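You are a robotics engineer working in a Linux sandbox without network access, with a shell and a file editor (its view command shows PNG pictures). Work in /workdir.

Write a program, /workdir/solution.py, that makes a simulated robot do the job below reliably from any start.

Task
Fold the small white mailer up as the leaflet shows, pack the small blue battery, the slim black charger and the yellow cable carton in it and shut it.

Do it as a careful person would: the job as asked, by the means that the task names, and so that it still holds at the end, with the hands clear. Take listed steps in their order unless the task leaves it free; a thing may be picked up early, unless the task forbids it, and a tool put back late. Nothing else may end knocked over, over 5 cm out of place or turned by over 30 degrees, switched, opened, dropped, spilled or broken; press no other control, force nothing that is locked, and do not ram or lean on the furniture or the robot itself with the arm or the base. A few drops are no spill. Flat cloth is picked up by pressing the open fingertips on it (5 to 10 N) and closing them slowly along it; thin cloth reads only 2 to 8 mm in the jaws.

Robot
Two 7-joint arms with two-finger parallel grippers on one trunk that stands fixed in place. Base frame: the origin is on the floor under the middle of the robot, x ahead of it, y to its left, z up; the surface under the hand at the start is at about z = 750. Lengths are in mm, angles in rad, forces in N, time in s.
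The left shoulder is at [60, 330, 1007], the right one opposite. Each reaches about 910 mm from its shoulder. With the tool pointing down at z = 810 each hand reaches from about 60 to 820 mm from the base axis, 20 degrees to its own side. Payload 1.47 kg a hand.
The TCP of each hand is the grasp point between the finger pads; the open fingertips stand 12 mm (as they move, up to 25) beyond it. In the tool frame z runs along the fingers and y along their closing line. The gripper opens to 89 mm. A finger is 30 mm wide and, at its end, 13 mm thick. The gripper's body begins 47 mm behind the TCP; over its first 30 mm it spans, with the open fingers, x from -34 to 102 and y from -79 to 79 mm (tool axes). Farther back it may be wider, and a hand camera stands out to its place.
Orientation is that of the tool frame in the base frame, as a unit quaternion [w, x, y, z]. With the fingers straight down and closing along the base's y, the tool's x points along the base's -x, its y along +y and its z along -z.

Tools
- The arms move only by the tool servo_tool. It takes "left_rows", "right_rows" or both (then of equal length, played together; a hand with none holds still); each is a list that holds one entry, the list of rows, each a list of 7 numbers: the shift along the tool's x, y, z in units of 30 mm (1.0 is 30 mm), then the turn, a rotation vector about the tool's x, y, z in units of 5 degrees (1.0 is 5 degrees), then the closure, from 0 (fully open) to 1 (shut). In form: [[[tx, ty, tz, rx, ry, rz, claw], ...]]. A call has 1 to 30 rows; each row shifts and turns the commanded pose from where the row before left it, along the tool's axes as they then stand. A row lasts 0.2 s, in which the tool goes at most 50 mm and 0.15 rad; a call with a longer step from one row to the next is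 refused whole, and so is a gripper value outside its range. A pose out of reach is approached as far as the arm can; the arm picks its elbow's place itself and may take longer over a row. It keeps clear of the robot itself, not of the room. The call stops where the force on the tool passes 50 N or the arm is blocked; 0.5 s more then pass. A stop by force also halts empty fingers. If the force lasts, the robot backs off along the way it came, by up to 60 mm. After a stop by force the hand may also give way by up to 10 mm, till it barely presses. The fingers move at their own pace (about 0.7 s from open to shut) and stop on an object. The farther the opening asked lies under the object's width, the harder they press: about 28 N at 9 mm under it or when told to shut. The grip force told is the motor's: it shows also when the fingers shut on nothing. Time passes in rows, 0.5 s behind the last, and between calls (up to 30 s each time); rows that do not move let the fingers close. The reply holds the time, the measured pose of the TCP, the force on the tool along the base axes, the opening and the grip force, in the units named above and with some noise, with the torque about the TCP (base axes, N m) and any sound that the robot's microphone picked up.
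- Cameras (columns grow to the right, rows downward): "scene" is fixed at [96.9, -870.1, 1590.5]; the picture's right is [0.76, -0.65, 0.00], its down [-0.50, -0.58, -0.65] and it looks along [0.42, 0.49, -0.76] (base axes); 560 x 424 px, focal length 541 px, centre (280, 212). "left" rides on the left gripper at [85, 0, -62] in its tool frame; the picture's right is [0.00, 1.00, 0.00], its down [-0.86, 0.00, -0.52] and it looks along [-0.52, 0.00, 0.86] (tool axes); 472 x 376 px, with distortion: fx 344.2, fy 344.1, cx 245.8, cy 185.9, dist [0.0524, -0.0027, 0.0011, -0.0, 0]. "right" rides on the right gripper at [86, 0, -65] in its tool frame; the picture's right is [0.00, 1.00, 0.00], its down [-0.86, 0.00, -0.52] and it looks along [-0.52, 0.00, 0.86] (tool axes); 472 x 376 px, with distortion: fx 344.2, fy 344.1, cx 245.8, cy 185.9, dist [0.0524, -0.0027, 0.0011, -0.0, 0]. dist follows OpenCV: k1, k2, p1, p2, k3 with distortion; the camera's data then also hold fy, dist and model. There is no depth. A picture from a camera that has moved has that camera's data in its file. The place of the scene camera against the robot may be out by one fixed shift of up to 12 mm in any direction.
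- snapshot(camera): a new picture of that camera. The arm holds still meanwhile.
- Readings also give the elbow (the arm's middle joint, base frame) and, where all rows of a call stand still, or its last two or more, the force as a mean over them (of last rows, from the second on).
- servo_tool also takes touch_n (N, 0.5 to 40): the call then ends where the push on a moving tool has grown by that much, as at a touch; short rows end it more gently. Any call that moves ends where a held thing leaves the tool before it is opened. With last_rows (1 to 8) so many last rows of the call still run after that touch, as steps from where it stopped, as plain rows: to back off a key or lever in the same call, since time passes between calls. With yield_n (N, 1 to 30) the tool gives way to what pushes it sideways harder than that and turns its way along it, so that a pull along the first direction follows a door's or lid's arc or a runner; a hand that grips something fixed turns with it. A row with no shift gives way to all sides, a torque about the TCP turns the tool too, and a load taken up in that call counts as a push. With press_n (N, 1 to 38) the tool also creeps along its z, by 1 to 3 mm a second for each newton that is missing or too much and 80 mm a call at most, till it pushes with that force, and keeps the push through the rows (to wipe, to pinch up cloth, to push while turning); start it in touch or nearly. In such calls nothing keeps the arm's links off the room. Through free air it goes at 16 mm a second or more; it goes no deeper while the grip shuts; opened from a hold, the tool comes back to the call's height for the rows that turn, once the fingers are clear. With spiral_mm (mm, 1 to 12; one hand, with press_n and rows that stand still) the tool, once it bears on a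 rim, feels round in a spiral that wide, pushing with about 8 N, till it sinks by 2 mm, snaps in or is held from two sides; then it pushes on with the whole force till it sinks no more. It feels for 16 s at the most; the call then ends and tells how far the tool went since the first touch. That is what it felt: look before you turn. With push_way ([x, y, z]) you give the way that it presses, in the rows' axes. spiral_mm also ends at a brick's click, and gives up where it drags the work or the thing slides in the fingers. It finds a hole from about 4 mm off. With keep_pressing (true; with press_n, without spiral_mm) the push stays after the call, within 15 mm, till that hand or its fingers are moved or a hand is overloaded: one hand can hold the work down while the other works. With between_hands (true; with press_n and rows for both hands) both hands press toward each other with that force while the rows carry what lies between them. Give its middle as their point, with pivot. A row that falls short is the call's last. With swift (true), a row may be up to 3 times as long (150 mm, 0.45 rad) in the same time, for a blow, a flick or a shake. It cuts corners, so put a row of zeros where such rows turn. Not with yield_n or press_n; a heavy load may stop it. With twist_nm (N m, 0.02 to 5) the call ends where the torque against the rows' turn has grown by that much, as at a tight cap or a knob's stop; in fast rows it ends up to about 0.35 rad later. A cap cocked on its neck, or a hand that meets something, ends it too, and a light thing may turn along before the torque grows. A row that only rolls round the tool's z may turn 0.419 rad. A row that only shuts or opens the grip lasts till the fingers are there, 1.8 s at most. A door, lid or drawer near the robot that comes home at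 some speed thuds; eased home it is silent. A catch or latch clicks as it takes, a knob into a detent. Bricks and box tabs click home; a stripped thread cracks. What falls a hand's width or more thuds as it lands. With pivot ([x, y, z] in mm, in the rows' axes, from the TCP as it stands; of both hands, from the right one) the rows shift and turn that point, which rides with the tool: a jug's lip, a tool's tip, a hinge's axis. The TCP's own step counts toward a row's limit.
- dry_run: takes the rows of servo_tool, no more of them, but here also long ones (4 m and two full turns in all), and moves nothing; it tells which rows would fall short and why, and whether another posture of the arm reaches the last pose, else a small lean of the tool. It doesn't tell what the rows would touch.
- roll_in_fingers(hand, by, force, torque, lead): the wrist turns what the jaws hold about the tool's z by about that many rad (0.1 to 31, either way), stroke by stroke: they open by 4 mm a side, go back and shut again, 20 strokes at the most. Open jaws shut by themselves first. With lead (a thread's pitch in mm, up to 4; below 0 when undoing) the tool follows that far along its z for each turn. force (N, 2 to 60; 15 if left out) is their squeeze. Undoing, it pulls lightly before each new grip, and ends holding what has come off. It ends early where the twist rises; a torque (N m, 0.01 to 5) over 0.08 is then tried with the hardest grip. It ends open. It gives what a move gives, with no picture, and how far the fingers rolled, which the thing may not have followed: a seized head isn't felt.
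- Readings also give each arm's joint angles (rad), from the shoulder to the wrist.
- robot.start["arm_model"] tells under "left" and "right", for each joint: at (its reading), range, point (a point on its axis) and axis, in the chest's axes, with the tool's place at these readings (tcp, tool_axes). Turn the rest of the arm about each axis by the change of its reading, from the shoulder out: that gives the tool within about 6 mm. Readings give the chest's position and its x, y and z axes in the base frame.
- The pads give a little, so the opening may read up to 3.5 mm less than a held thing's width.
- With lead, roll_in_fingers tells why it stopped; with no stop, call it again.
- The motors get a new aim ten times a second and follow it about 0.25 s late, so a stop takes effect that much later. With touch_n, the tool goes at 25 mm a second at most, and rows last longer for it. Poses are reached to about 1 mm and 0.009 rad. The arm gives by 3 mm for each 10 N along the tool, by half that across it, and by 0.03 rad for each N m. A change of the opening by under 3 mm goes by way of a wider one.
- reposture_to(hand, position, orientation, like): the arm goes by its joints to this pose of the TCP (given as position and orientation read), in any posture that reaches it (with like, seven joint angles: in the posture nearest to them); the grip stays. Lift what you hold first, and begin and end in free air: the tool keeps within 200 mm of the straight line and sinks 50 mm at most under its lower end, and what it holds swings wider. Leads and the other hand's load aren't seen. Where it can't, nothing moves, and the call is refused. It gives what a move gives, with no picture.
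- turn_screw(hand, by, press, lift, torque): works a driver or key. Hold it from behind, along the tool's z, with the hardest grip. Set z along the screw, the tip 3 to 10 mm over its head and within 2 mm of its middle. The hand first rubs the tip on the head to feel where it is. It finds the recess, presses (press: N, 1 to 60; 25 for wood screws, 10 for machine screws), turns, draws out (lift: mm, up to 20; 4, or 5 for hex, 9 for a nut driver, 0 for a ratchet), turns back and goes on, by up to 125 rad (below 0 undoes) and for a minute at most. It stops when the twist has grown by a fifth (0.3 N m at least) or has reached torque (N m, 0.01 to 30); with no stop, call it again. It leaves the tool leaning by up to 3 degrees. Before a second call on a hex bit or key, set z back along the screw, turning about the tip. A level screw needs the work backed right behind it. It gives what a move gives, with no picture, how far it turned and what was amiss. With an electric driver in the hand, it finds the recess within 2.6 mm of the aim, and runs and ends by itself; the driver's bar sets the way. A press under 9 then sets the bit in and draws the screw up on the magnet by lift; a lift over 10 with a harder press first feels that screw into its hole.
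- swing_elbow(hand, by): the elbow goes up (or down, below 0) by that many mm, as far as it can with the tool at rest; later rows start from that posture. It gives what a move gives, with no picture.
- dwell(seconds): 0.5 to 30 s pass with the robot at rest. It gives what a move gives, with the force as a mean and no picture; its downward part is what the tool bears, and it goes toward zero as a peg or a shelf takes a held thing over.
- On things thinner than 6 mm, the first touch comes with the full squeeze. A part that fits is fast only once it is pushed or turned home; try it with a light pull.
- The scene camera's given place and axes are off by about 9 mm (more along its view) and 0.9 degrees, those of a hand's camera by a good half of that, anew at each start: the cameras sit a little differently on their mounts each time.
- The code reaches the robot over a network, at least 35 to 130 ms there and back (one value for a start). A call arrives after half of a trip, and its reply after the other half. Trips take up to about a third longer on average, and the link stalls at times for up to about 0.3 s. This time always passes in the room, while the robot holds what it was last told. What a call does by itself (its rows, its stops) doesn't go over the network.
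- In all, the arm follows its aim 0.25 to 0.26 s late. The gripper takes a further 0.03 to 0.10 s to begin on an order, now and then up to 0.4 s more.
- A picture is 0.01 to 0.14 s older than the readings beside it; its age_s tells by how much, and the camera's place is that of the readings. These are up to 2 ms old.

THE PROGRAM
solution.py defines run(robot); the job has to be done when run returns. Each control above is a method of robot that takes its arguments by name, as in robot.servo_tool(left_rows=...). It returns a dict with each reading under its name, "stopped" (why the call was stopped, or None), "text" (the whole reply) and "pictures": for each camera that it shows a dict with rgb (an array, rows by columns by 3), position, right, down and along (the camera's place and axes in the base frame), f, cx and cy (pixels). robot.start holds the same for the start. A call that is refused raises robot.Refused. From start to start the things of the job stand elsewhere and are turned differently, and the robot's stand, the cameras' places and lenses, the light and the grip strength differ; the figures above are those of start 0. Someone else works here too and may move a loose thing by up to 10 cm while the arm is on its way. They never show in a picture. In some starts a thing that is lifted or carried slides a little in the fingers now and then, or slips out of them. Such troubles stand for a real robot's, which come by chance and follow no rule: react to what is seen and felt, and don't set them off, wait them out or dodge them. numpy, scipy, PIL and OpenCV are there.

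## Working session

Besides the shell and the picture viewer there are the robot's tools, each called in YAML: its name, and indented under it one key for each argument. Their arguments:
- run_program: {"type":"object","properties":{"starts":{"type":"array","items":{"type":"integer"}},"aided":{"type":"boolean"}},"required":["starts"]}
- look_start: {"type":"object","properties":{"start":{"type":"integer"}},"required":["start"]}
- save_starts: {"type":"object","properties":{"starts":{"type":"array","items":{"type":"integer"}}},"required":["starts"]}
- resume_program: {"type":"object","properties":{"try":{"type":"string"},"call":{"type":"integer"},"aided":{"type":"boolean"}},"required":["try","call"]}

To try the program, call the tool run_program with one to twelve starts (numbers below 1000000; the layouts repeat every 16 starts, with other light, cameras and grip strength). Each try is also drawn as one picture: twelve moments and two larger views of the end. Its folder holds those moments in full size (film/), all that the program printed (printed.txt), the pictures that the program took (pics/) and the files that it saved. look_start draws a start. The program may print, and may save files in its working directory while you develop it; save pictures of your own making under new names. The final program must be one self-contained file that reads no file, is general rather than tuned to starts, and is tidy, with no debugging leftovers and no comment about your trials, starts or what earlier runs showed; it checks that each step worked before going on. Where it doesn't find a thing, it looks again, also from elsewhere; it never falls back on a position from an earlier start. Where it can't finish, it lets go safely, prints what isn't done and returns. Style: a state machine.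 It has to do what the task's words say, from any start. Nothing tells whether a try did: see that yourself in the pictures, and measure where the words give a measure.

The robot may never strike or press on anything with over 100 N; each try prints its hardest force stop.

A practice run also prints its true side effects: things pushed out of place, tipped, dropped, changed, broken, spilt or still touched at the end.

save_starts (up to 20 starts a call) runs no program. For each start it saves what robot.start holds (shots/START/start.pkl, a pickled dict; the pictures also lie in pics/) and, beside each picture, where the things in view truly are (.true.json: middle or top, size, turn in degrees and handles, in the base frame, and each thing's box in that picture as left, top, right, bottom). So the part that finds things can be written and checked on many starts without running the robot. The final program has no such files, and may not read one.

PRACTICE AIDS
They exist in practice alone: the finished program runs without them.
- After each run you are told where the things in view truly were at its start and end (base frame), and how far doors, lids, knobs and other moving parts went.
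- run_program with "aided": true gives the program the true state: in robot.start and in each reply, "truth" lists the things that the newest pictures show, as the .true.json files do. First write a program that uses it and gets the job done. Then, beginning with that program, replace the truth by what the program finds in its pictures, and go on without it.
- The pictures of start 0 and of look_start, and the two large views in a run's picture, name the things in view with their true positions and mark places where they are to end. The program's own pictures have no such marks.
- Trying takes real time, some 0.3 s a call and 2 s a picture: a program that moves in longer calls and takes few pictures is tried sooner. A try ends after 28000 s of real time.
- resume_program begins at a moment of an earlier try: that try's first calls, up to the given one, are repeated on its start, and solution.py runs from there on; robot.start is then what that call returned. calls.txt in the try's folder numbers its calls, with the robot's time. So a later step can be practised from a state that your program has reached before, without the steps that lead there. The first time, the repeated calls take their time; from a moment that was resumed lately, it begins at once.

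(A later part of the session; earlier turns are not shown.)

run_program:
  starts: [192,193,194,195,196,197,199,200,203,205,206,207]

```text
start 192: the program ran to its end; ended at 731 s after 361 calls; force stops 0; side effects: none; picture: runs/087_start192/film.png
truly, at the start (base frame, mm): small white mailer middle [433.0, -15.0, 751.0], turned -122.0 degrees; small blue battery middle [664.0, 162.0, 759.0], turned 31.0 degrees; small white mailer inside top [436.0, -17.0, 753.0], turned -122.0 degrees; slim black charger middle [604.0, -228.0, 758.0], turned -109.0 degrees; yellow cable carton middle [686.0, -320.0, 758.0], turned 59.0 degrees; small white mailer front wall middle [362.0, 29.0, 751.0], turned to 0.0 degrees (shut 90.0, open 0.0); small white mailer left front ear middle [420.0, 120.0, 751.0], turned to -0.0 degrees (shut 90.0, open 0.0); small white mailer left outer wall middle [496.0, 87.0, 751.0], turned to -0.0 degrees (shut 90.0, open 0.0); small white mailer right back ear middle [445.0, -149.0, 751.0], turned to 0.0 degrees (shut 90.0, open 0.0); small white mailer right wall top middle [351.0, -146.0, 751.0], turned to -0.0 degrees (shut 90.0, open 0.0); small white mailer right inner wall middle [333.0, -175.0, 751.0], turned to -0.0 degrees (shut 90.0, open 0.0); small white mailer right outer wall middle [369.0, -116.0, 751.0], turned to -0.0 degrees (shut 90.0, open 0.0); small white mailer left wall top middle [515.0, 117.0, 751.0], turned to -0.0 degrees (shut 90.0, open 0.0); small white mailer right lid wing middle [519.0, -186.0, 751.0], turned to 0.0 degrees (shut 90.0, open 0.0); small white mailer right front ear middle [306.0, -63.0, 751.0], turned to -0.0 degrees (shut 90.0, open 0.0); small white mailer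 left inner wall middle [533.0, 146.0, 751.0], turned to -0.0 degrees (shut 90.0, open 0.0)
truly, at the end (base frame, mm): small white mailer left wall top middle [380.0, 59.0, 815.0], turned to 87.8 degrees (shut 90.0, open 0.0); small white mailer left outer wall middle [380.0, 62.0, 783.0], turned to 89.6 degrees (shut 90.0, open 0.0); small white mailer left lid wing middle [383.0, 50.0, 789.0], turned to 90.2 degrees (shut 90.0, open 0.0); small white mailer left inner wall middle [380.0, 55.0, 784.0], turned to 91.5 degrees (shut 90.0, open 0.0); small white mailer left front ear middle [349.0, 59.0, 784.0], turned to 89.4 degrees (shut 90.0, open 0.0); small white mailer right wall top middle [379.0, -112.0, 814.0], turned to 93.2 degrees (shut 90.0, open 0.0); small white mailer lid middle [381.0, -26.0, 812.0], turned to 92.6 degrees (shut 90.0, open 0.0); small white mailer right outer wall middle [379.0, -115.0, 783.0], turned to 89.6 degrees (shut 90.0, open 0.0); small white mailer right lid wing middle [382.0, -103.0, 789.0], turned to 90.7 degrees (shut 90.0, open 0.0); small white mailer right front ear middle [347.0, -111.0, 784.0], turned to 89.4 degrees (shut 90.0, open 0.0); small white mailer right inner wall middle [379.0, -108.0, 783.0], turned to 86.1 degrees (shut 90.0, open 0.0); small white mailer back wall middle [431.0, -27.0, 783.0], turned to 90.0 degrees (shut 90.0, open 0.0); small white mailer tuck flap middle [331.0, -26.0, 782.0], turned to 86.7 degrees (shut 90.0, open 0.0); small white mailer front wall middle [325.0, -26.0, 783.0], turned to 84.6 degrees (shut 90.0, open 0.0); mailer leaflet middle [590.0, -623.0, 883.0], turned -96.0 degrees
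truly, parts that move: small white mailer front wall turns from 90 (shut) to 0 (open) degrees: 0 at the start, 0 to 138.5 on the way, 84.6 at the end; small white mailer left front ear turns from 90 (shut) to 0 (open) degrees: -0 at the start, -7.5 to 172 on the way, 89.4 at the end; small white mailer left outer wall turns from 90 (shut) to 0 (open) degrees: -0 at the start, -0 to 90.7 on the way, 89.6 at the end; small white mailer right back ear turns from 90 (shut) to 0 (open) degrees: 0 at the start, -42.4 to 172 on the way, 89.4 at the end; small white mailer right wall top turns from 90 (shut) to 0 (open) degrees: -0 at the start, -1.1 to 96.3 on the way, 93.2 at the end; small white mailer right inner wall turns from 90 (shut) to 0 (open) degrees: -0 at the start, -0.1 to 108.6 on the way, 86.1 at the end; small white mailer right outer wall turns from 90 (shut) to 0 (open) degrees: -0 at the start, -0 to 90.7 on the way, 89.6 at the end; small white mailer left wall top turns from 90 (shut) to 0 (open) degrees: -0 at the start, -0 to 96.9 on the way, 87.8 at the end
Trouble in "pack the battery": the small blue battery is not in the fingers
The mailer is folded, packed and shut.

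start 193: the program ran to its end; ended at 711 s after 346 calls; force stops 0; side effects: none; picture: runs/087_start193/film.png
truly, at the start (base frame, mm): small white mailer middle [592.0, -20.0, 751.0], turned 159.0 degrees; small blue battery middle [719.0, 205.0, 759.0], turned -171.0 degrees; small white mailer inside top [591.0, -24.0, 753.0], turned 159.0 degrees; slim black charger middle [636.0, -304.0, 758.0], turned 56.0 degrees; yellow cable carton middle [799.0, -206.0, 758.0], turned -159.0 degrees; small white mailer right inner wall middle [416.0, 47.0, 751.0], turned to -0.0 degrees (shut 90.0, open 0.0); small white mailer right lid wing middle [440.0, -138.0, 751.0], turned to 0.0 degrees (shut 90.0, open 0.0); small white mailer right front ear middle [521.0, 94.0, 751.0], turned to -0.0 degrees (shut 90.0, open 0.0); small white mailer right wall top middle [448.0, 35.0, 751.0], turned to -0.0 degrees (shut 90.0, open 0.0); small white mailer tuck flap middle [507.0, -247.0, 751.0], turned to -0.0 degrees (shut 90.0, open 0.0); small white mailer right outer wall middle [480.0, 22.0, 751.0], turned to -0.0 degrees (shut 90.0, open 0.0); small white mailer lid middle [534.0, -174.0, 751.0], turned to -0.0 degrees (shut 90.0, open 0.0); small white mailer right back ear middle [463.0, -58.0, 751.0], turned to 0.0 degrees (shut 90.0, open 0.0); small white mailer front wall middle [622.0, 57.0, 751.0], turned to 0.0 degrees (shut 90.0, open 0.0); small white mailer back wall middle [563.0, -98.0, 751.0], turned to -0.0 degrees (shut 90.0, open 0.0); small white mailer left lid wing middle [628.0, -209.0, 751.0], turned to 0.0 degrees (shut 90.0, open 0.0)
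truly, at the end (base frame, mm): small white mailer left wall top middle [449.0, 98.0, 815.0], turned to 85.4 degrees (shut 90.0, open 0.0); small white mailer left outer wall middle [449.0, 101.0, 783.0], turned to 89.6 degrees (shut 90.0, open 0.0); small white mailer left lid wing middle [452.0, 90.0, 789.0], turned to 89.6 degrees (shut 90.0, open 0.0); small white mailer left inner wall middle [448.0, 94.0, 784.0], turned to 93.9 degrees (shut 90.0, open 0.0); small white mailer left front ear middle [417.0, 98.0, 784.0], turned to 89.4 degrees (shut 90.0, open 0.0); small white mailer right wall top middle [447.0, -73.0, 814.0], turned to 93.1 degrees (shut 90.0, open 0.0); small white mailer lid middle [450.0, 12.0, 812.0], turned to 92.9 degrees (shut 90.0, open 0.0); small white mailer right outer wall middle [447.0, -76.0, 783.0], turned to 89.6 degrees (shut 90.0, open 0.0); small white mailer right lid wing middle [450.0, -65.0, 789.0], turned to 89.9 degrees (shut 90.0, open 0.0); small white mailer right inner wall middle [447.0, -69.0, 783.0], turned to 86.2 degrees (shut 90.0, open 0.0); small white mailer right front ear middle [415.0, -72.0, 784.0], turned to 89.4 degrees (shut 90.0, open 0.0); small white mailer back wall middle [500.0, 12.0, 783.0], turned to 89.7 degrees (shut 90.0, open 0.0); small white mailer tuck flap middle [400.0, 13.0, 782.0], turned to 86.3 degrees (shut 90.0, open 0.0); small white mailer front wall middle [393.0, 13.0, 783.0], turned to 84.6 degrees (shut 90.0, open 0.0)
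truly, parts that move: small white mailer right inner wall turns from 90 (shut) to 0 (open) degrees: -0 at the start, -0.1 to 109.3 on the way, 86.2 at the end; small white mailer right lid wing turns from 90 (shut) to 0 (open) degrees: 0 at the start, 0 to 172 on the way, 89.9 at the end; small white mailer right front ear turns from 90 (shut) to 0 (open) degrees: -0 at the start, -28 to 172 on the way, 89.4 at the end; small white mailer right wall top turns from 90 (shut) to 0 (open) degrees: -0 at the start, -1.1 to 95.5 on the way, 93.1 at the end; small white mailer tuck flap turns from 90 (shut) to 0 (open) degrees: -0 at the start, -0.4 to 113.7 on the way, 86.3 at the end; small white mailer right outer wall turns from 90 (shut) to 0 (open) degrees: -0 at the start, -0 to 90.7 on the way, 89.6 at the end; small white mailer lid turns from 90 (shut) to 0 (open) degrees: -0 at the start, -5.5 to 93.1 on the way, 92.9 at the end; small white mailer right back ear turns from 90 (shut) to 0 (open) degrees: 0 at the start, -35.6 to 172 on the way, 89.4 at the end
The mailer is folded, packed and shut.

start 194: the program ran to its end; ended at 704 s after 367 calls; force stops 1, the hardest at 50 N; side effects: none; picture: runs/087_start194/film.png
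truly, at the start (base frame, mm): small white mailer middle [385.0, 43.0, 751.0], turned -105.0 degrees; small blue battery middle [581.0, 199.0, 759.0], turned 66.0 degrees; small white mailer inside top [389.0, 42.0, 753.0], turned -105.0 degrees; slim black charger middle [581.0, -183.0, 758.0], turned 5.0 degrees; yellow cable carton middle [589.0, -277.0, 758.0], turned 8.0 degrees; small white mailer left outer wall middle [415.0, 159.0, 751.0], turned to -0.0 degrees (shut 90.0, open 0.0); small white mailer left back ear middle [491.0, 126.0, 751.0], turned to 0.0 degrees (shut 90.0, open 0.0); small white mailer left wall top middle [424.0, 192.0, 751.0], turned to -0.0 degrees (shut 90.0, open 0.0); small white mailer left inner wall middle [433.0, 225.0, 751.0], turned to -0.0 degrees (shut 90.0, open 0.0); small white mailer back wall middle [466.0, 22.0, 751.0], turned to -0.0 degrees (shut 90.0, open 0.0); small white mailer left front ear middle [333.0, 167.0, 751.0], turned to -0.0 degrees (shut 90.0, open 0.0); small white mailer left lid wing middle [569.0, 98.0, 751.0], turned to 0.0 degrees (shut 90.0, open 0.0); small white mailer front wall middle [305.0, 64.0, 751.0], turned to 0.0 degrees (shut 90.0, open 0.0); small white mailer lid middle [544.0, 1.0, 751.0], turned to -0.0 degrees (shut 90.0, open 0.0); small white mailer right back ear middle [437.0, -82.0, 751.0], turned to 0.0 degrees (shut 90.0, open 0.0); small white mailer right outer wall middle [355.0, -73.0, 751.0], turned to -0.0 degrees (shut 90.0, open 0.0)
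truly, at the end (base frame, mm): small white mailer left wall top middle [381.0, 106.0, 815.0], turned to 89.9 degrees (shut 90.0, open 0.0); small white mailer left outer wall middle [381.0, 109.0, 783.0], turned to 89.5 degrees (shut 90.0, open 0.0); small white mailer left lid wing middle [384.0, 97.0, 789.0], turned to 89.6 degrees (shut 90.0, open 0.0); small white mailer left inner wall middle [381.0, 102.0, 784.0], turned to 89.4 degrees (shut 90.0, open 0.0); small white mailer left front ear middle [349.0, 106.0, 784.0], turned to 89.4 degrees (shut 90.0, open 0.0); small white mailer right wall top middle [378.0, -65.0, 814.0], turned to 92.1 degrees (shut 90.0, open 0.0); small white mailer lid middle [381.0, 20.0, 812.0], turned to 92.6 degrees (shut 90.0, open 0.0); small white mailer right outer wall middle [378.0, -68.0, 783.0], turned to 89.6 degrees (shut 90.0, open 0.0); small white mailer right lid wing middle [381.0, -57.0, 789.0], turned to 90.6 degrees (shut 90.0, open 0.0); small white mailer right front ear middle [346.0, -64.0, 784.0], turned to 89.4 degrees (shut 90.0, open 0.0); small white mailer right inner wall middle [378.0, -61.0, 784.0], turned to 87.2 degrees (shut 90.0, open 0.0); small white mailer back wall middle [431.0, 19.0, 783.0], turned to 90.0 degrees (shut 90.0, open 0.0); small white mailer tuck flap middle [331.0, 21.0, 782.0], turned to 86.7 degrees (shut 90.0, open 0.0); small white mailer front wall middle [325.0, 21.0, 783.0], turned to 84.3 degrees (shut 90.0, open 0.0); mailer leaflet middle [591.0, -554.0, 883.0], turned -93.0 degrees
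truly, parts that move: small white mailer left outer wall turns from 90 (shut) to 0 (open) degrees: -0 at the start, -0 to 90.7 on the way, 89.5 at the end; small white mailer left back ear turns from 90 (shut) to 0 (open) degrees: 0 at the start, -45.5 to 172 on the way, 89.4 at the end; small white mailer left wall top turns from 90 (shut) to 0 (open) degrees: -0 at the start, -0 to 96.2 on the way, 89.9 at the end; small white mailer left inner wall turns from 90 (shut) to 0 (open) degrees: -0 at the start, -0 to 109.6 on the way, 89.4 at the end; small white mailer back wall turns from 90 (shut) to 0 (open) degrees: -0 at the start, -0 to 154.1 on the way, 90 at the end; small white mailer left front ear turns from 90 (shut) to 0 (open) degrees: -0 at the start, -35.4 to 172 on the way, 89.4 at the end; small white mailer left lid wing turns from 90 (shut) to 0 (open) degrees: 0 at the start, 0 to 172 on the way, 89.6 at the end; small white mailer front wall turns from 90 (shut) to 0 (open) degrees: 0 at the start, 0 to 149.4 on the way, 84.3 at the end
Trouble in "fold the back wall": the arm stopped (stopped in row 3 (right hand): the force on the tool passed its limit at 50 N (the readings are from after the stop); the commanded pose is now the measured one)
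The mailer is folded, packed and shut.

start 195: the program ran to its end; ended at 693 s after 343 calls; force stops 0; side effects: none; picture: runs/087_start195/film.png
truly, at the start (base frame, mm): small white mailer middle [473.0, -58.0, 751.0], turned -69.0 degrees; small blue battery middle [569.0, 198.0, 759.0], turned -42.0 degrees; small white mailer inside top [477.0, -56.0, 753.0], turned -69.0 degrees; slim black charger middle [677.0, -167.0, 758.0], turned -6.0 degrees; yellow cable carton middle [684.0, -325.0, 758.0], turned -42.0 degrees; small white mailer left inner wall middle [404.0, 118.0, 751.0], turned to -0.0 degrees (shut 90.0, open 0.0); small white mailer left wall top middle [417.0, 86.0, 751.0], turned to -0.0 degrees (shut 90.0, open 0.0); small white mailer left outer wall middle [429.0, 54.0, 751.0], turned to -0.0 degrees (shut 90.0, open 0.0); small white mailer left back ear middle [510.0, 72.0, 751.0], turned to 0.0 degrees (shut 90.0, open 0.0); small white mailer right front ear middle [436.0, -188.0, 751.0], turned to -0.0 degrees (shut 90.0, open 0.0); small white mailer left front ear middle [358.0, 13.0, 751.0], turned to -0.0 degrees (shut 90.0, open 0.0); small white mailer left lid wing middle [590.0, 95.0, 751.0], turned to 0.0 degrees (shut 90.0, open 0.0); small white mailer right outer wall middle [517.0, -170.0, 751.0], turned to -0.0 degrees (shut 90.0, open 0.0); small white mailer right wall top middle [530.0, -202.0, 751.0], turned to -0.0 degrees (shut 90.0, open 0.0); small white mailer front wall middle [396.0, -88.0, 751.0], turned to 0.0 degrees (shut 90.0, open 0.0); small white mailer right inner wall middle [542.0, -234.0, 751.0], turned to -0.0 degrees (shut 90.0, open 0.0)
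truly, at the end (base frame, mm): small white mailer left wall top middle [386.0, 38.0, 815.0], turned to 89.8 degrees (shut 90.0, open 0.0); small white mailer left outer wall middle [386.0, 41.0, 783.0], turned to 89.5 degrees (shut 90.0, open 0.0); small white mailer left lid wing middle [389.0, 29.0, 789.0], turned to 90.3 degrees (shut 90.0, open 0.0); small white mailer left inner wall middle [385.0, 34.0, 784.0], turned to 89.5 degrees (shut 90.0, open 0.0); small white mailer left front ear middle [354.0, 38.0, 784.0], turned to 89.4 degrees (shut 90.0, open 0.0); small white mailer right wall top middle [382.0, -133.0, 814.0], turned to 92.7 degrees (shut 90.0, open 0.0); small white mailer lid middle [386.0, -48.0, 812.0], turned to 93.2 degrees (shut 90.0, open 0.0); small white mailer right outer wall middle [382.0, -136.0, 783.0], turned to 89.5 degrees (shut 90.0, open 0.0); small white mailer right lid wing middle [385.0, -124.0, 789.0], turned to 90.8 degrees (shut 90.0, open 0.0); small white mailer right front ear middle [350.0, -132.0, 784.0], turned to 89.4 degrees (shut 90.0, open 0.0); small white mailer right inner wall middle [382.0, -129.0, 784.0], turned to 86.6 degrees (shut 90.0, open 0.0); small white mailer back wall middle [435.0, -49.0, 783.0], turned to 89.4 degrees (shut 90.0, open 0.0); small white mailer tuck flap middle [336.0, -46.0, 782.0], turned to 86.1 degrees (shut 90.0, open 0.0); small white mailer front wall middle [329.0, -46.0, 783.0], turned to 84.5 degrees (shut 90.0, open 0.0); mailer leaflet middle [601.0, -613.0, 883.0], turned -95.0 degrees
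truly, parts that move: small white mailer left inner wall turns from 90 (shut) to 0 (open) degrees: -0 at the start, -0 to 109 on the way, 89.5 at the end; small white mailer left wall top turns from 90 (shut) to 0 (open) degrees: -0 at the start, -0 to 96.1 on the way, 89.8 at the end; small white mailer left outer wall turns from 90 (shut) to 0 (open) degrees: -0 at the start, -0 to 90.7 on the way, 89.5 at the end; small white mailer left back ear turns from 90 (shut) to 0 (open) degrees: 0 at the start, -44 to 172 on the way, 89.4 at the end; small white mailer right front ear turns from 90 (shut) to 0 (open) degrees: -0 at the start, -34.5 to 172 on the way, 89.4 at the end; small white mailer left front ear turns from 90 (shut) to 0 (open) degrees: -0 at the start, -34.5 to 172 on the way, 89.4 at the end; small white mailer left lid wing turns from 90 (shut) to 0 (open) degrees: 0 at the start, 0 to 172 on the way, 90.3 at the end; small white mailer right outer wall turns from 90 (shut) to 0 (open) degrees: -0 at the start, -0 to 90.7 on the way, 89.5 at the end
The mailer is folded, packed and shut.

start 196: the program ran to its end; ended at 797 s after 398 calls; force stops 0; side effects: none; picture: runs/087_start196/film.png
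truly, at the start (base frame, mm): small white mailer middle [515.0, 186.0, 751.0], turned 159.0 degrees; small blue battery middle [636.0, 347.0, 759.0], turned -174.0 degrees; small white mailer inside top [513.0, 182.0, 753.0], turned 159.0 degrees; slim black charger middle [627.0, -95.0, 758.0], turned -134.0 degrees; yellow cable carton middle [627.0, -179.0, 758.0], turned -80.0 degrees; small white mailer right front ear middle [444.0, 301.0, 751.0], turned to -0.0 degrees (shut 90.0, open 0.0); small white mailer front wall middle [545.0, 263.0, 751.0], turned to -0.0 degrees (shut 90.0, open 0.0); small white mailer right outer wall middle [403.0, 229.0, 751.0], turned to -0.0 degrees (shut 90.0, open 0.0); small white mailer tuck flap middle [427.0, -40.0, 751.0], turned to -0.0 degrees (shut 90.0, open 0.0); small white mailer right wall top middle [370.0, 242.0, 751.0], turned to -0.0 degrees (shut 90.0, open 0.0); small white mailer lid middle [455.0, 33.0, 751.0], turned to -0.0 degrees (shut 90.0, open 0.0); small white mailer left lid wing middle [549.0, -3.0, 751.0], turned to 0.0 degrees (shut 90.0, open 0.0); small white mailer right inner wall middle [339.0, 254.0, 751.0], turned to -0.0 degrees (shut 90.0, open 0.0); small white mailer right back ear middle [385.0, 149.0, 751.0], turned to 0.0 degrees (shut 90.0, open 0.0); small white mailer back wall middle [485.0, 109.0, 751.0], turned to -0.0 degrees (shut 90.0, open 0.0); small white mailer left front ear middle [644.0, 223.0, 751.0], turned to -0.0 degrees (shut 90.0, open 0.0)
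truly, at the end (base frame, mm): small white mailer left wall top middle [382.0, 173.0, 815.0], turned to 89.8 degrees (shut 90.0, open 0.0); small white mailer left outer wall middle [382.0, 176.0, 783.0], turned to 89.5 degrees (shut 90.0, open 0.0); small white mailer left lid wing middle [385.0, 164.0, 789.0], turned to 90.6 degrees (shut 90.0, open 0.0); small white mailer left inner wall middle [382.0, 169.0, 784.0], turned to 89.5 degrees (shut 90.0, open 0.0); small white mailer left front ear middle [351.0, 173.0, 784.0], turned to 89.4 degrees (shut 90.0, open 0.0); small white mailer right wall top middle [380.0, 2.0, 814.0], turned to 93.6 degrees (shut 90.0, open 0.0); small white mailer lid middle [383.0, 87.0, 812.0], turned to 93.1 degrees (shut 90.0, open 0.0); small white mailer right outer wall middle [380.0, -1.0, 783.0], turned to 89.6 degrees (shut 90.0, open 0.0); small white mailer right lid wing middle [383.0, 11.0, 789.0], turned to 91.1 degrees (shut 90.0, open 0.0); small white mailer right inner wall middle [380.0, 6.0, 783.0], turned to 85.8 degrees (shut 90.0, open 0.0); small white mailer right front ear middle [348.0, 3.0, 784.0], turned to 89.4 degrees (shut 90.0, open 0.0); small white mailer back wall middle [433.0, 87.0, 783.0], turned to 89.5 degrees (shut 90.0, open 0.0); small white mailer tuck flap middle [333.0, 88.0, 782.0], turned to 86.2 degrees (shut 90.0, open 0.0); small white mailer front wall middle [327.0, 88.0, 783.0], turned to 84.7 degrees (shut 90.0, open 0.0); mailer leaflet middle [588.0, -469.0, 883.0], turned -91.0 degrees
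truly, parts that move: small white mailer right front ear turns from 90 (shut) to 0 (open) degrees: -0 at the start, -28.6 to 172 on the way, 89.4 at the end; small white mailer front wall turns from 90 (shut) to 0 (open) degrees: -0 at the start, -0 to 147.7 on the way, 84.7 at the end; small white mailer right outer wall turns from 90 (shut) to 0 (open) degrees: -0 at the start, -0 to 90.7 on the way, 89.6 at the end; small white mailer tuck flap turns from 90 (shut) to 0 (open) degrees: -0 at the start, -1 to 114.7 on the way, 86.2 at the end; small white mailer right wall top turns from 90 (shut) to 0 (open) degrees: -0 at the start, -1.1 to 96.2 on the way, 93.6 at the end; small white mailer lid turns from 90 (shut) to 0 (open) degrees: -0 at the start, -6.9 to 93.5 on the way, 93.1 at the end; small white mailer left lid wing turns from 90 (shut) to 0 (open) degrees: 0 at the start, 0 to 172 on the way, 90.6 at the end; small white mailer right inner wall turns from 90 (shut) to 0 (open) degrees: -0 at the start, -0.1 to 108.9 on the way, 85.8 at the end
Trouble in "pack the battery": the arm stopped (stopped (left hand): the held thing left the tool; the commanded pose is now the measured one)
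The mailer is folded, packed and shut.

start 197: the program ran to its end; ended at 659 s after 326 calls; force stops 0; side effects: none; picture: runs/087_start197/film.png
truly, at the start (base frame, mm): small white mailer middle [436.0, 34.0, 751.0], turned -84.0 degrees; small blue battery middle [587.0, 328.0, 759.0], turned -5.0 degrees; small white mailer inside top [440.0, 34.0, 753.0], turned -84.0 degrees; slim black charger middle [631.0, -311.0, 758.0], turned -91.0 degrees; yellow cable carton middle [707.0, -158.0, 758.0], turned -111.0 degrees; small white mailer left wall top middle [420.0, 188.0, 751.0], turned to -0.0 degrees (shut 90.0, open 0.0); small white mailer left inner wall middle [417.0, 221.0, 751.0], turned to -0.0 degrees (shut 90.0, open 0.0); small white mailer left outer wall middle [424.0, 153.0, 751.0], turned to -0.0 degrees (shut 90.0, open 0.0); small white mailer left front ear middle [344.0, 132.0, 751.0], turned to -0.0 degrees (shut 90.0, open 0.0); small white mailer left back ear middle [506.0, 149.0, 751.0], turned to 0.0 degrees (shut 90.0, open 0.0); small white mailer right inner wall middle [456.0, -154.0, 751.0], turned to -0.0 degrees (shut 90.0, open 0.0); small white mailer right wall top middle [453.0, -120.0, 751.0], turned to -0.0 degrees (shut 90.0, open 0.0); small white mailer right outer wall middle [449.0, -86.0, 751.0], turned to -0.0 degrees (shut 90.0, open 0.0); small white mailer left lid wing middle [589.0, 150.0, 751.0], turned to 0.0 degrees (shut 90.0, open 0.0); small white mailer right front ear middle [367.0, -82.0, 751.0], turned to -0.0 degrees (shut 90.0, open 0.0); small white mailer front wall middle [354.0, 25.0, 751.0], turned to 0.0 degrees (shut 90.0, open 0.0)
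truly, at the end (base frame, mm): small white mailer left wall top middle [401.0, 95.0, 815.0], turned to 87.0 degrees (shut 90.0, open 0.0); small white mailer left outer wall middle [401.0, 98.0, 783.0], turned to 89.5 degrees (shut 90.0, open 0.0); small white mailer left lid wing middle [404.0, 86.0, 789.0], turned to 90.0 degrees (shut 90.0, open 0.0); small white mailer left inner wall middle [401.0, 91.0, 784.0], turned to 92.4 degrees (shut 90.0, open 0.0); small white mailer left front ear middle [369.0, 95.0, 784.0], turned to 89.4 degrees (shut 90.0, open 0.0); small white mailer right wall top middle [399.0, -76.0, 814.0], turned to 92.8 degrees (shut 90.0, open 0.0); small white mailer lid middle [402.0, 9.0, 812.0], turned to 93.0 degrees (shut 90.0, open 0.0); small white mailer right outer wall middle [399.0, -79.0, 783.0], turned to 89.5 degrees (shut 90.0, open 0.0); small white mailer right lid wing middle [403.0, -67.0, 789.0], turned to 90.8 degrees (shut 90.0, open 0.0); small white mailer right inner wall middle [399.0, -72.0, 784.0], turned to 86.5 degrees (shut 90.0, open 0.0); small white mailer right front ear middle [367.0, -75.0, 784.0], turned to 89.4 degrees (shut 90.0, open 0.0); small white mailer back wall middle [452.0, 9.0, 783.0], turned to 89.6 degrees (shut 90.0, open 0.0); small white mailer tuck flap middle [352.0, 10.0, 782.0], turned to 86.3 degrees (shut 90.0, open 0.0); small white mailer front wall middle [346.0, 10.0, 783.0], turned to 84.4 degrees (shut 90.0, open 0.0); mailer leaflet middle [648.0, -570.0, 883.0], turned -91.0 degrees
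truly, parts that move: small white mailer left wall top turns from 90 (shut) to 0 (open) degrees: -0 at the start, -0 to 96.2 on the way, 87 at the end; small white mailer left inner wall turns from 90 (shut) to 0 (open) degrees: -0 at the start, -0 to 100.5 on the way, 92.4 at the end; small white mailer left outer wall turns from 90 (shut) to 0 (open) degrees: -0 at the start, -0 to 90.7 on the way, 89.5 at the end; small white mailer left front ear turns from 90 (shut) to 0 (open) degrees: -0 at the start, -34.7 to 172 on the way, 89.4 at the end; small white mailer left back ear turns from 90 (shut) to 0 (open) degrees: 0 at the start, -43.5 to 172 on the way, 89.4 at the end; small white mailer right inner wall turns from 90 (shut) to 0 (open) degrees: -0 at the start, -0 to 108 on the way, 86.5 at the end; small white mailer right wall top turns from 90 (shut) to 0 (open) degrees: -0 at the start, -1.1 to 95.5 on the way, 92.8 at the end; small white mailer right outer wall turns from 90 (shut) to 0 (open) degrees: -0 at the start, -0.1 to 91.2 on the way, 89.5 at the end
The mailer is folded, packed and shut.

start 199: the program ran to its end; ended at 755 s after 373 calls; force stops 0; side effects: none; picture: runs/087_start199/film.png
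truly, at the start (base frame, mm): small white mailer middle [342.0, 128.0, 751.0], turned -119.0 degrees; small blue battery middle [525.0, 342.0, 759.0], turned 60.0 degrees; small white mailer inside top [346.0, 126.0, 753.0], turned -119.0 degrees; slim black charger middle [621.0, -92.0, 758.0], turned 51.0 degrees; yellow cable carton middle [520.0, -169.0, 758.0], turned -167.0 degrees; small white mailer right lid wing middle [437.0, -39.0, 751.0], turned to 0.0 degrees (shut 90.0, open 0.0); small white mailer right back ear middle [361.0, -5.0, 751.0], turned to 0.0 degrees (shut 90.0, open 0.0); small white mailer left outer wall middle [400.0, 233.0, 751.0], turned to -0.0 degrees (shut 90.0, open 0.0); small white mailer left wall top middle [417.0, 264.0, 751.0], turned to -0.0 degrees (shut 90.0, open 0.0); small white mailer left inner wall middle [434.0, 294.0, 751.0], turned to -0.0 degrees (shut 90.0, open 0.0); small white mailer left front ear middle [323.0, 262.0, 751.0], turned to -0.0 degrees (shut 90.0, open 0.0); small white mailer right outer wall middle [284.0, 23.0, 751.0], turned to -0.0 degrees (shut 90.0, open 0.0); small white mailer right wall top middle [267.0, -7.0, 751.0], turned to -0.0 degrees (shut 90.0, open 0.0); small white mailer right inner wall middle [250.0, -37.0, 751.0], turned to -0.0 degrees (shut 90.0, open 0.0); small white mailer lid middle [486.0, 49.0, 751.0], turned to -0.0 degrees (shut 90.0, open 0.0); small white mailer back wall middle [415.0, 88.0, 751.0], turned to -0.0 degrees (shut 90.0, open 0.0)
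truly, at the end (base frame, mm): small white mailer left wall top middle [380.0, 172.0, 815.0], turned to 88.7 degrees (shut 90.0, open 0.0); small white mailer left outer wall middle [380.0, 175.0, 783.0], turned to 89.5 degrees (shut 90.0, open 0.0); small white mailer left lid wing middle [383.0, 163.0, 789.0], turned to 90.3 degrees (shut 90.0, open 0.0); small white mailer left inner wall middle [380.0, 168.0, 784.0], turned to 90.6 degrees (shut 90.0, open 0.0); small white mailer left front ear middle [348.0, 172.0, 784.0], turned to 89.4 degrees (shut 90.0, open 0.0); small white mailer right wall top middle [377.0, 1.0, 814.0], turned to 92.9 degrees (shut 90.0, open 0.0); small white mailer lid middle [381.0, 87.0, 812.0], turned to 93.0 degrees (shut 90.0, open 0.0); small white mailer right outer wall middle [377.0, -2.0, 783.0], turned to 89.5 degrees (shut 90.0, open 0.0); small white mailer right lid wing middle [380.0, 10.0, 789.0], turned to 90.5 degrees (shut 90.0, open 0.0); small white mailer right inner wall middle [377.0, 5.0, 784.0], turned to 86.4 degrees (shut 90.0, open 0.0); small white mailer right front ear middle [345.0, 2.0, 784.0], turned to 89.5 degrees (shut 90.0, open 0.0); small white mailer back wall middle [430.0, 86.0, 783.0], turned to 89.6 degrees (shut 90.0, open 0.0); small white mailer tuck flap middle [330.0, 87.0, 782.0], turned to 86.3 degrees (shut 90.0, open 0.0); small white mailer front wall middle [324.0, 88.0, 783.0], turned to 84.4 degrees (shut 90.0, open 0.0); mailer leaflet middle [541.0, -461.0, 883.0], turned -89.0 degrees
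truly, parts that move: small white mailer right lid wing turns from 90 (shut) to 0 (open) degrees: 0 at the start, 0 to 172 on the way, 90.5 at the end; small white mailer right back ear turns from 90 (shut) to 0 (open) degrees: 0 at the start, -44.2 to 172 on the way, 89.4 at the end; small white mailer left outer wall turns from 90 (shut) to 0 (open) degrees: -0 at the start, -0 to 90.7 on the way, 89.5 at the end; small white mailer left wall top turns from 90 (shut) to 0 (open) degrees: -0 at the start, -0 to 95.4 on the way, 88.7 at the end; small white mailer left inner wall turns from 90 (shut) to 0 (open) degrees: -0 at the start, -0 to 105 on the way, 90.6 at the end; small white mailer left front ear turns from 90 (shut) to 0 (open) degrees: -0 at the start, -0 to 172 on the way, 89.4 at the end; small white mailer right outer wall turns from 90 (shut) to 0 (open) degrees: -0 at the start, -0.1 to 90.8 on the way, 89.5 at the end; small white mailer right wall top turns from 90 (shut) to 0 (open) degrees: -0 at the start, -1 to 95.3 on the way, 92.9 at the end
Trouble in "pack the cable carton": the yellow cable carton is not in the fingers
The mailer is folded, packed and shut.

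start 200: the program ran to its end; ended at 690 s after 332 calls; force stops 0; side effects: none; picture: runs/087_start200/film.png
truly, at the start (base frame, mm): small white mailer middle [484.0, 35.0, 751.0], turned -89.0 degrees; small blue battery middle [651.0, 280.0, 759.0], turned -34.0 degrees; small white mailer inside top [488.0, 35.0, 753.0], turned -89.0 degrees; slim black charger middle [575.0, -246.0, 758.0], turned 107.0 degrees; yellow cable carton middle [587.0, -321.0, 758.0], turned -111.0 degrees; small white mailer left front ear middle [401.0, 141.0, 751.0], turned to -0.0 degrees (shut 90.0, open 0.0); small white mailer left outer wall middle [482.0, 155.0, 751.0], turned to -0.0 degrees (shut 90.0, open 0.0); small white mailer left wall top middle [482.0, 190.0, 751.0], turned to -0.0 degrees (shut 90.0, open 0.0); small white mailer left inner wall middle [481.0, 224.0, 751.0], turned to 0.0 degrees (shut 90.0, open 0.0); small white mailer front wall middle [401.0, 34.0, 751.0], turned to 0.0 degrees (shut 90.0, open 0.0); small white mailer left back ear middle [564.0, 143.0, 751.0], turned to 0.0 degrees (shut 90.0, open 0.0); small white mailer back wall middle [567.0, 36.0, 751.0], turned to -0.0 degrees (shut 90.0, open 0.0); small white mailer left lid wing middle [647.0, 137.0, 751.0], turned to 0.0 degrees (shut 90.0, open 0.0); small white mailer right front ear middle [403.0, -74.0, 751.0], turned to -0.0 degrees (shut 90.0, open 0.0); small white mailer right inner wall middle [486.0, -154.0, 751.0], turned to 0.0 degrees (shut 90.0, open 0.0); small white mailer lid middle [648.0, 37.0, 751.0], turned to -0.0 degrees (shut 90.0, open 0.0)
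truly, at the end (base frame, mm): small white mailer left wall top middle [399.0, 96.0, 815.0], turned to 90.0 degrees (shut 90.0, open 0.0); small white mailer left outer wall middle [400.0, 99.0, 783.0], turned to 89.5 degrees (shut 90.0, open 0.0); small white mailer left lid wing middle [404.0, 87.0, 789.0], turned to 90.4 degrees (shut 90.0, open 0.0); small white mailer left inner wall middle [399.0, 92.0, 784.0], turned to 89.3 degrees (shut 90.0, open 0.0); small white mailer left front ear middle [367.0, 97.0, 784.0], turned to 89.4 degrees (shut 90.0, open 0.0); small white mailer right wall top middle [393.0, -75.0, 814.0], turned to 92.4 degrees (shut 90.0, open 0.0); small white mailer lid middle [399.0, 10.0, 812.0], turned to 94.1 degrees (shut 90.0, open 0.0); small white mailer right outer wall middle [393.0, -78.0, 783.0], turned to 89.5 degrees (shut 90.0, open 0.0); small white mailer right lid wing middle [397.0, -66.0, 789.0], turned to 90.6 degrees (shut 90.0, open 0.0); small white mailer right back ear middle [422.0, -76.0, 782.0], turned to 89.4 degrees (shut 90.0, open 0.0); small white mailer right inner wall middle [393.0, -71.0, 784.0], turned to 86.9 degrees (shut 90.0, open 0.0); small white mailer right front ear middle [361.0, -73.0, 784.0], turned to 89.5 degrees (shut 90.0, open 0.0); small white mailer back wall middle [448.0, 9.0, 783.0], turned to 88.5 degrees (shut 90.0, open 0.0); small white mailer tuck flap middle [349.0, 12.0, 782.0], turned to 85.0 degrees (shut 90.0, open 0.0); small white mailer front wall middle [341.0, 13.0, 783.0], turned to 84.3 degrees (shut 90.0, open 0.0)
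truly, parts that move: small white mailer left front ear turns from 90 (shut) to 0 (open) degrees: -0 at the start, -32.9 to 172 on the way, 89.4 at the end; small white mailer left outer wall turns from 90 (shut) to 0 (open) degrees: -0 at the start, -0 to 90.6 on the way, 89.5 at the end; small white mailer left wall top turns from 90 (shut) to 0 (open) degrees: -0 at the start, -0 to 97.4 on the way, 90 at the end; small white mailer left inner wall turns from 90 (shut) to 0 (open) degrees: 0 at the start, 0 to 101.4 on the way, 89.3 at the end; small white mailer front wall turns from 90 (shut) to 0 (open) degrees: 0 at the start, 0 to 148.8 on the way, 84.3 at the end; small white mailer left back ear turns from 90 (shut) to 0 (open) degrees: 0 at the start, -45.3 to 172 on the way, 89.4 at the end; small white mailer back wall turns from 90 (shut) to 0 (open) degrees: -0 at the start, -0 to 153.9 on the way, 88.5 at the end; small white mailer left lid wing turns from 90 (shut) to 0 (open) degrees: 0 at the start, 0 to 172 on the way, 90.4 at the end
The mailer is folded, packed and shut.

start 203: the program ran to its end; ended at 731 s after 338 calls; force stops 0; side effects: none; picture: runs/087_start203/film.png
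truly, at the start (base frame, mm): small white mailer middle [580.0, -80.0, 751.0], turned -83.0 degrees; small blue battery middle [708.0, 208.0, 759.0], turned 17.0 degrees; small white mailer inside top [584.0, -79.0, 753.0], turned -83.0 degrees; slim black charger middle [728.0, -272.0, 758.0], turned -133.0 degrees; yellow cable carton middle [795.0, -387.0, 758.0], turned -79.0 degrees; small white mailer left front ear middle [485.0, 17.0, 751.0], turned to -0.0 degrees (shut 90.0, open 0.0); small white mailer left inner wall middle [555.0, 108.0, 751.0], turned to -0.0 degrees (shut 90.0, open 0.0); small white mailer right front ear middle [512.0, -197.0, 751.0], turned to -0.0 degrees (shut 90.0, open 0.0); small white mailer left wall top middle [560.0, 74.0, 751.0], turned to -0.0 degrees (shut 90.0, open 0.0); small white mailer left outer wall middle [564.0, 39.0, 751.0], turned to -0.0 degrees (shut 90.0, open 0.0); small white mailer front wall middle [498.0, -90.0, 751.0], turned to 0.0 degrees (shut 90.0, open 0.0); small white mailer right inner wall middle [604.0, -267.0, 751.0], turned to -0.0 degrees (shut 90.0, open 0.0); small white mailer right wall top middle [599.0, -233.0, 751.0], turned to -0.0 degrees (shut 90.0, open 0.0); small white mailer right outer wall middle [595.0, -199.0, 751.0], turned to -0.0 degrees (shut 90.0, open 0.0); small white mailer left back ear middle [647.0, 37.0, 751.0], turned to 0.0 degrees (shut 90.0, open 0.0); red switch of the socket block middle [530.0, 355.0, 778.0], turned to -12.0 degrees (shut -12.0, open 12.0)
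truly, at the end (base frame, mm): small white mailer left wall top middle [447.0, 98.0, 815.0], turned to 83.5 degrees (shut 90.0, open 0.0); small white mailer left outer wall middle [447.0, 101.0, 783.0], turned to 89.6 degrees (shut 90.0, open 0.0); small white mailer left lid wing middle [450.0, 89.0, 789.0], turned to 90.0 degrees (shut 90.0, open 0.0); small white mailer left inner wall middle [447.0, 94.0, 785.0], turned to 95.8 degrees (shut 90.0, open 0.0); small white mailer left front ear middle [415.0, 98.0, 784.0], turned to 89.4 degrees (shut 90.0, open 0.0); small white mailer right wall top middle [446.0, -73.0, 814.0], turned to 91.9 degrees (shut 90.0, open 0.0); small white mailer lid middle [448.0, 12.0, 812.0], turned to 92.5 degrees (shut 90.0, open 0.0); small white mailer right outer wall middle [446.0, -76.0, 783.0], turned to 89.5 degrees (shut 90.0, open 0.0); small white mailer right lid wing middle [449.0, -65.0, 789.0], turned to 89.6 degrees (shut 90.0, open 0.0); small white mailer right inner wall middle [446.0, -69.0, 784.0], turned to 87.5 degrees (shut 90.0, open 0.0); small white mailer right front ear middle [414.0, -72.0, 784.0], turned to 89.4 degrees (shut 90.0, open 0.0); small white mailer back wall middle [498.0, 12.0, 783.0], turned to 90.1 degrees (shut 90.0, open 0.0); small white mailer tuck flap middle [398.0, 13.0, 782.0], turned to 86.8 degrees (shut 90.0, open 0.0); small white mailer front wall middle [392.0, 13.0, 783.0], turned to 84.1 degrees (shut 90.0, open 0.0)
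truly, parts that move: small white mailer left front ear turns from 90 (shut) to 0 (open) degrees: -0 at the start, -1.2 to 172 on the way, 89.4 at the end; small white mailer left inner wall turns from 90 (shut) to 0 (open) degrees: -0 at the start, -0 to 109.2 on the way, 95.8 at the end; small white mailer right front ear turns from 90 (shut) to 0 (open) degrees: -0 at the start, -1.4 to 172 on the way, 89.4 at the end; small white mailer left wall top turns from 90 (shut) to 0 (open) degrees: -0 at the start, -0 to 95.4 on the way, 83.5 at the end; small white mailer left outer wall turns from 90 (shut) to 0 (open) degrees: -0 at the start, -0 to 90.7 on the way, 89.6 at the end; small white mailer front wall turns from 90 (shut) to 0 (open) degrees: 0 at the start, 0 to 134.9 on the way, 84.1 at the end; small white mailer right inner wall turns from 90 (shut) to 0 (open) degrees: -0 at the start, -0 to 106 on the way, 87.5 at the end; small white mailer right wall top turns from 90 (shut) to 0 (open) degrees: -0 at the start, -1 to 95.8 on the way, 91.9 at the end
The mailer is folded, packed and shut.

start 205: the program ran to its end; ended at 732 s after 359 calls; force stops 0; side effects: none; picture: runs/087_start205/film.png
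truly, at the start (base frame, mm): small white mailer middle [457.0, -38.0, 751.0], turned 162.0 degrees; small blue battery middle [528.0, 151.0, 759.0], turned 45.0 degrees; small white mailer inside top [456.0, -41.0, 753.0], turned 162.0 degrees; slim black charger middle [645.0, -216.0, 758.0], turned -44.0 degrees; yellow cable carton middle [636.0, -340.0, 758.0], turned -56.0 degrees; small white mailer front wall middle [482.0, 41.0, 751.0], turned to 0.0 degrees (shut 90.0, open 0.0); small white mailer right front ear middle [380.0, 73.0, 751.0], turned to -0.0 degrees (shut 90.0, open 0.0); small white mailer right outer wall middle [343.0, -1.0, 751.0], turned to -0.0 degrees (shut 90.0, open 0.0); small white mailer left front ear middle [585.0, 8.0, 751.0], turned to -0.0 degrees (shut 90.0, open 0.0); small white mailer tuck flap middle [384.0, -268.0, 751.0], turned to -0.0 degrees (shut 90.0, open 0.0); small white mailer lid middle [408.0, -194.0, 751.0], turned to -0.0 degrees (shut 90.0, open 0.0); small white mailer left outer wall middle [572.0, -74.0, 751.0], turned to -0.0 degrees (shut 90.0, open 0.0); small white mailer left lid wing middle [503.0, -225.0, 751.0], turned to 0.0 degrees (shut 90.0, open 0.0); small white mailer right lid wing middle [312.0, -164.0, 751.0], turned to 0.0 degrees (shut 90.0, open 0.0); small white mailer back wall middle [432.0, -117.0, 751.0], turned to -0.0 degrees (shut 90.0, open 0.0); small white mailer right back ear middle [330.0, -83.0, 751.0], turned to 0.0 degrees (shut 90.0, open 0.0)
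truly, at the end (base frame, mm): small white mailer left wall top middle [382.0, 45.0, 815.0], turned to 86.4 degrees (shut 90.0, open 0.0); small white mailer left outer wall middle [382.0, 48.0, 783.0], turned to 89.6 degrees (shut 90.0, open 0.0); small white mailer left lid wing middle [385.0, 36.0, 789.0], turned to 90.4 degrees (shut 90.0, open 0.0); small white mailer left inner wall middle [382.0, 41.0, 784.0], turned to 93.0 degrees (shut 90.0, open 0.0); small white mailer left front ear middle [350.0, 45.0, 784.0], turned to 89.4 degrees (shut 90.0, open 0.0); small white mailer right wall top middle [381.0, -126.0, 814.0], turned to 91.4 degrees (shut 90.0, open 0.0); small white mailer lid middle [383.0, -40.0, 812.0], turned to 92.7 degrees (shut 90.0, open 0.0); small white mailer right outer wall middle [381.0, -129.0, 783.0], turned to 89.5 degrees (shut 90.0, open 0.0); small white mailer right lid wing middle [384.0, -117.0, 789.0], turned to 90.0 degrees (shut 90.0, open 0.0); small white mailer right front ear middle [349.0, -125.0, 784.0], turned to 89.4 degrees (shut 90.0, open 0.0); small white mailer right inner wall middle [381.0, -122.0, 784.0], turned to 88.0 degrees (shut 90.0, open 0.0); small white mailer back wall middle [433.0, -41.0, 783.0], turned to 89.9 degrees (shut 90.0, open 0.0); small white mailer tuck flap middle [333.0, -40.0, 782.0], turned to 86.6 degrees (shut 90.0, open 0.0); small white mailer front wall middle [327.0, -40.0, 783.0], turned to 84.1 degrees (shut 90.0, open 0.0); mailer leaflet middle [544.0, -620.0, 883.0], turned -90.0 degrees
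truly, parts that move: small white mailer front wall turns from 90 (shut) to 0 (open) degrees: 0 at the start, 0 to 147.9 on the way, 84.1 at the end; small white mailer right front ear turns from 90 (shut) to 0 (open) degrees: -0 at the start, -29.3 to 172 on the way, 89.4 at the end; small white mailer right outer wall turns from 90 (shut) to 0 (open) degrees: -0 at the start, -0.2 to 90.7 on the way, 89.5 at the end; small white mailer left front ear turns from 90 (shut) to 0 (open) degrees: -0 at the start, -29.3 to 172 on the way, 89.4 at the end; small white mailer tuck flap turns from 90 (shut) to 0 (open) degrees: -0 at the start, -0.3 to 114.2 on the way, 86.6 at the end; small white mailer lid turns from 90 (shut) to 0 (open) degrees: -0 at the start, -7.4 to 92.8 on the way, 92.7 at the end; small white mailer left outer wall turns from 90 (shut) to 0 (open) degrees: -0 at the start, -0 to 90.7 on the way, 89.6 at the end; small white mailer left lid wing turns from 90 (shut) to 0 (open) degrees: 0 at the start, 0 to 172 on the way, 90.4 at the end
The mailer is folded, packed and shut.

start 206: the program ran to its end; ended at 672 s after 341 calls; force stops 0; side effects: none; picture: runs/087_start206/film.png
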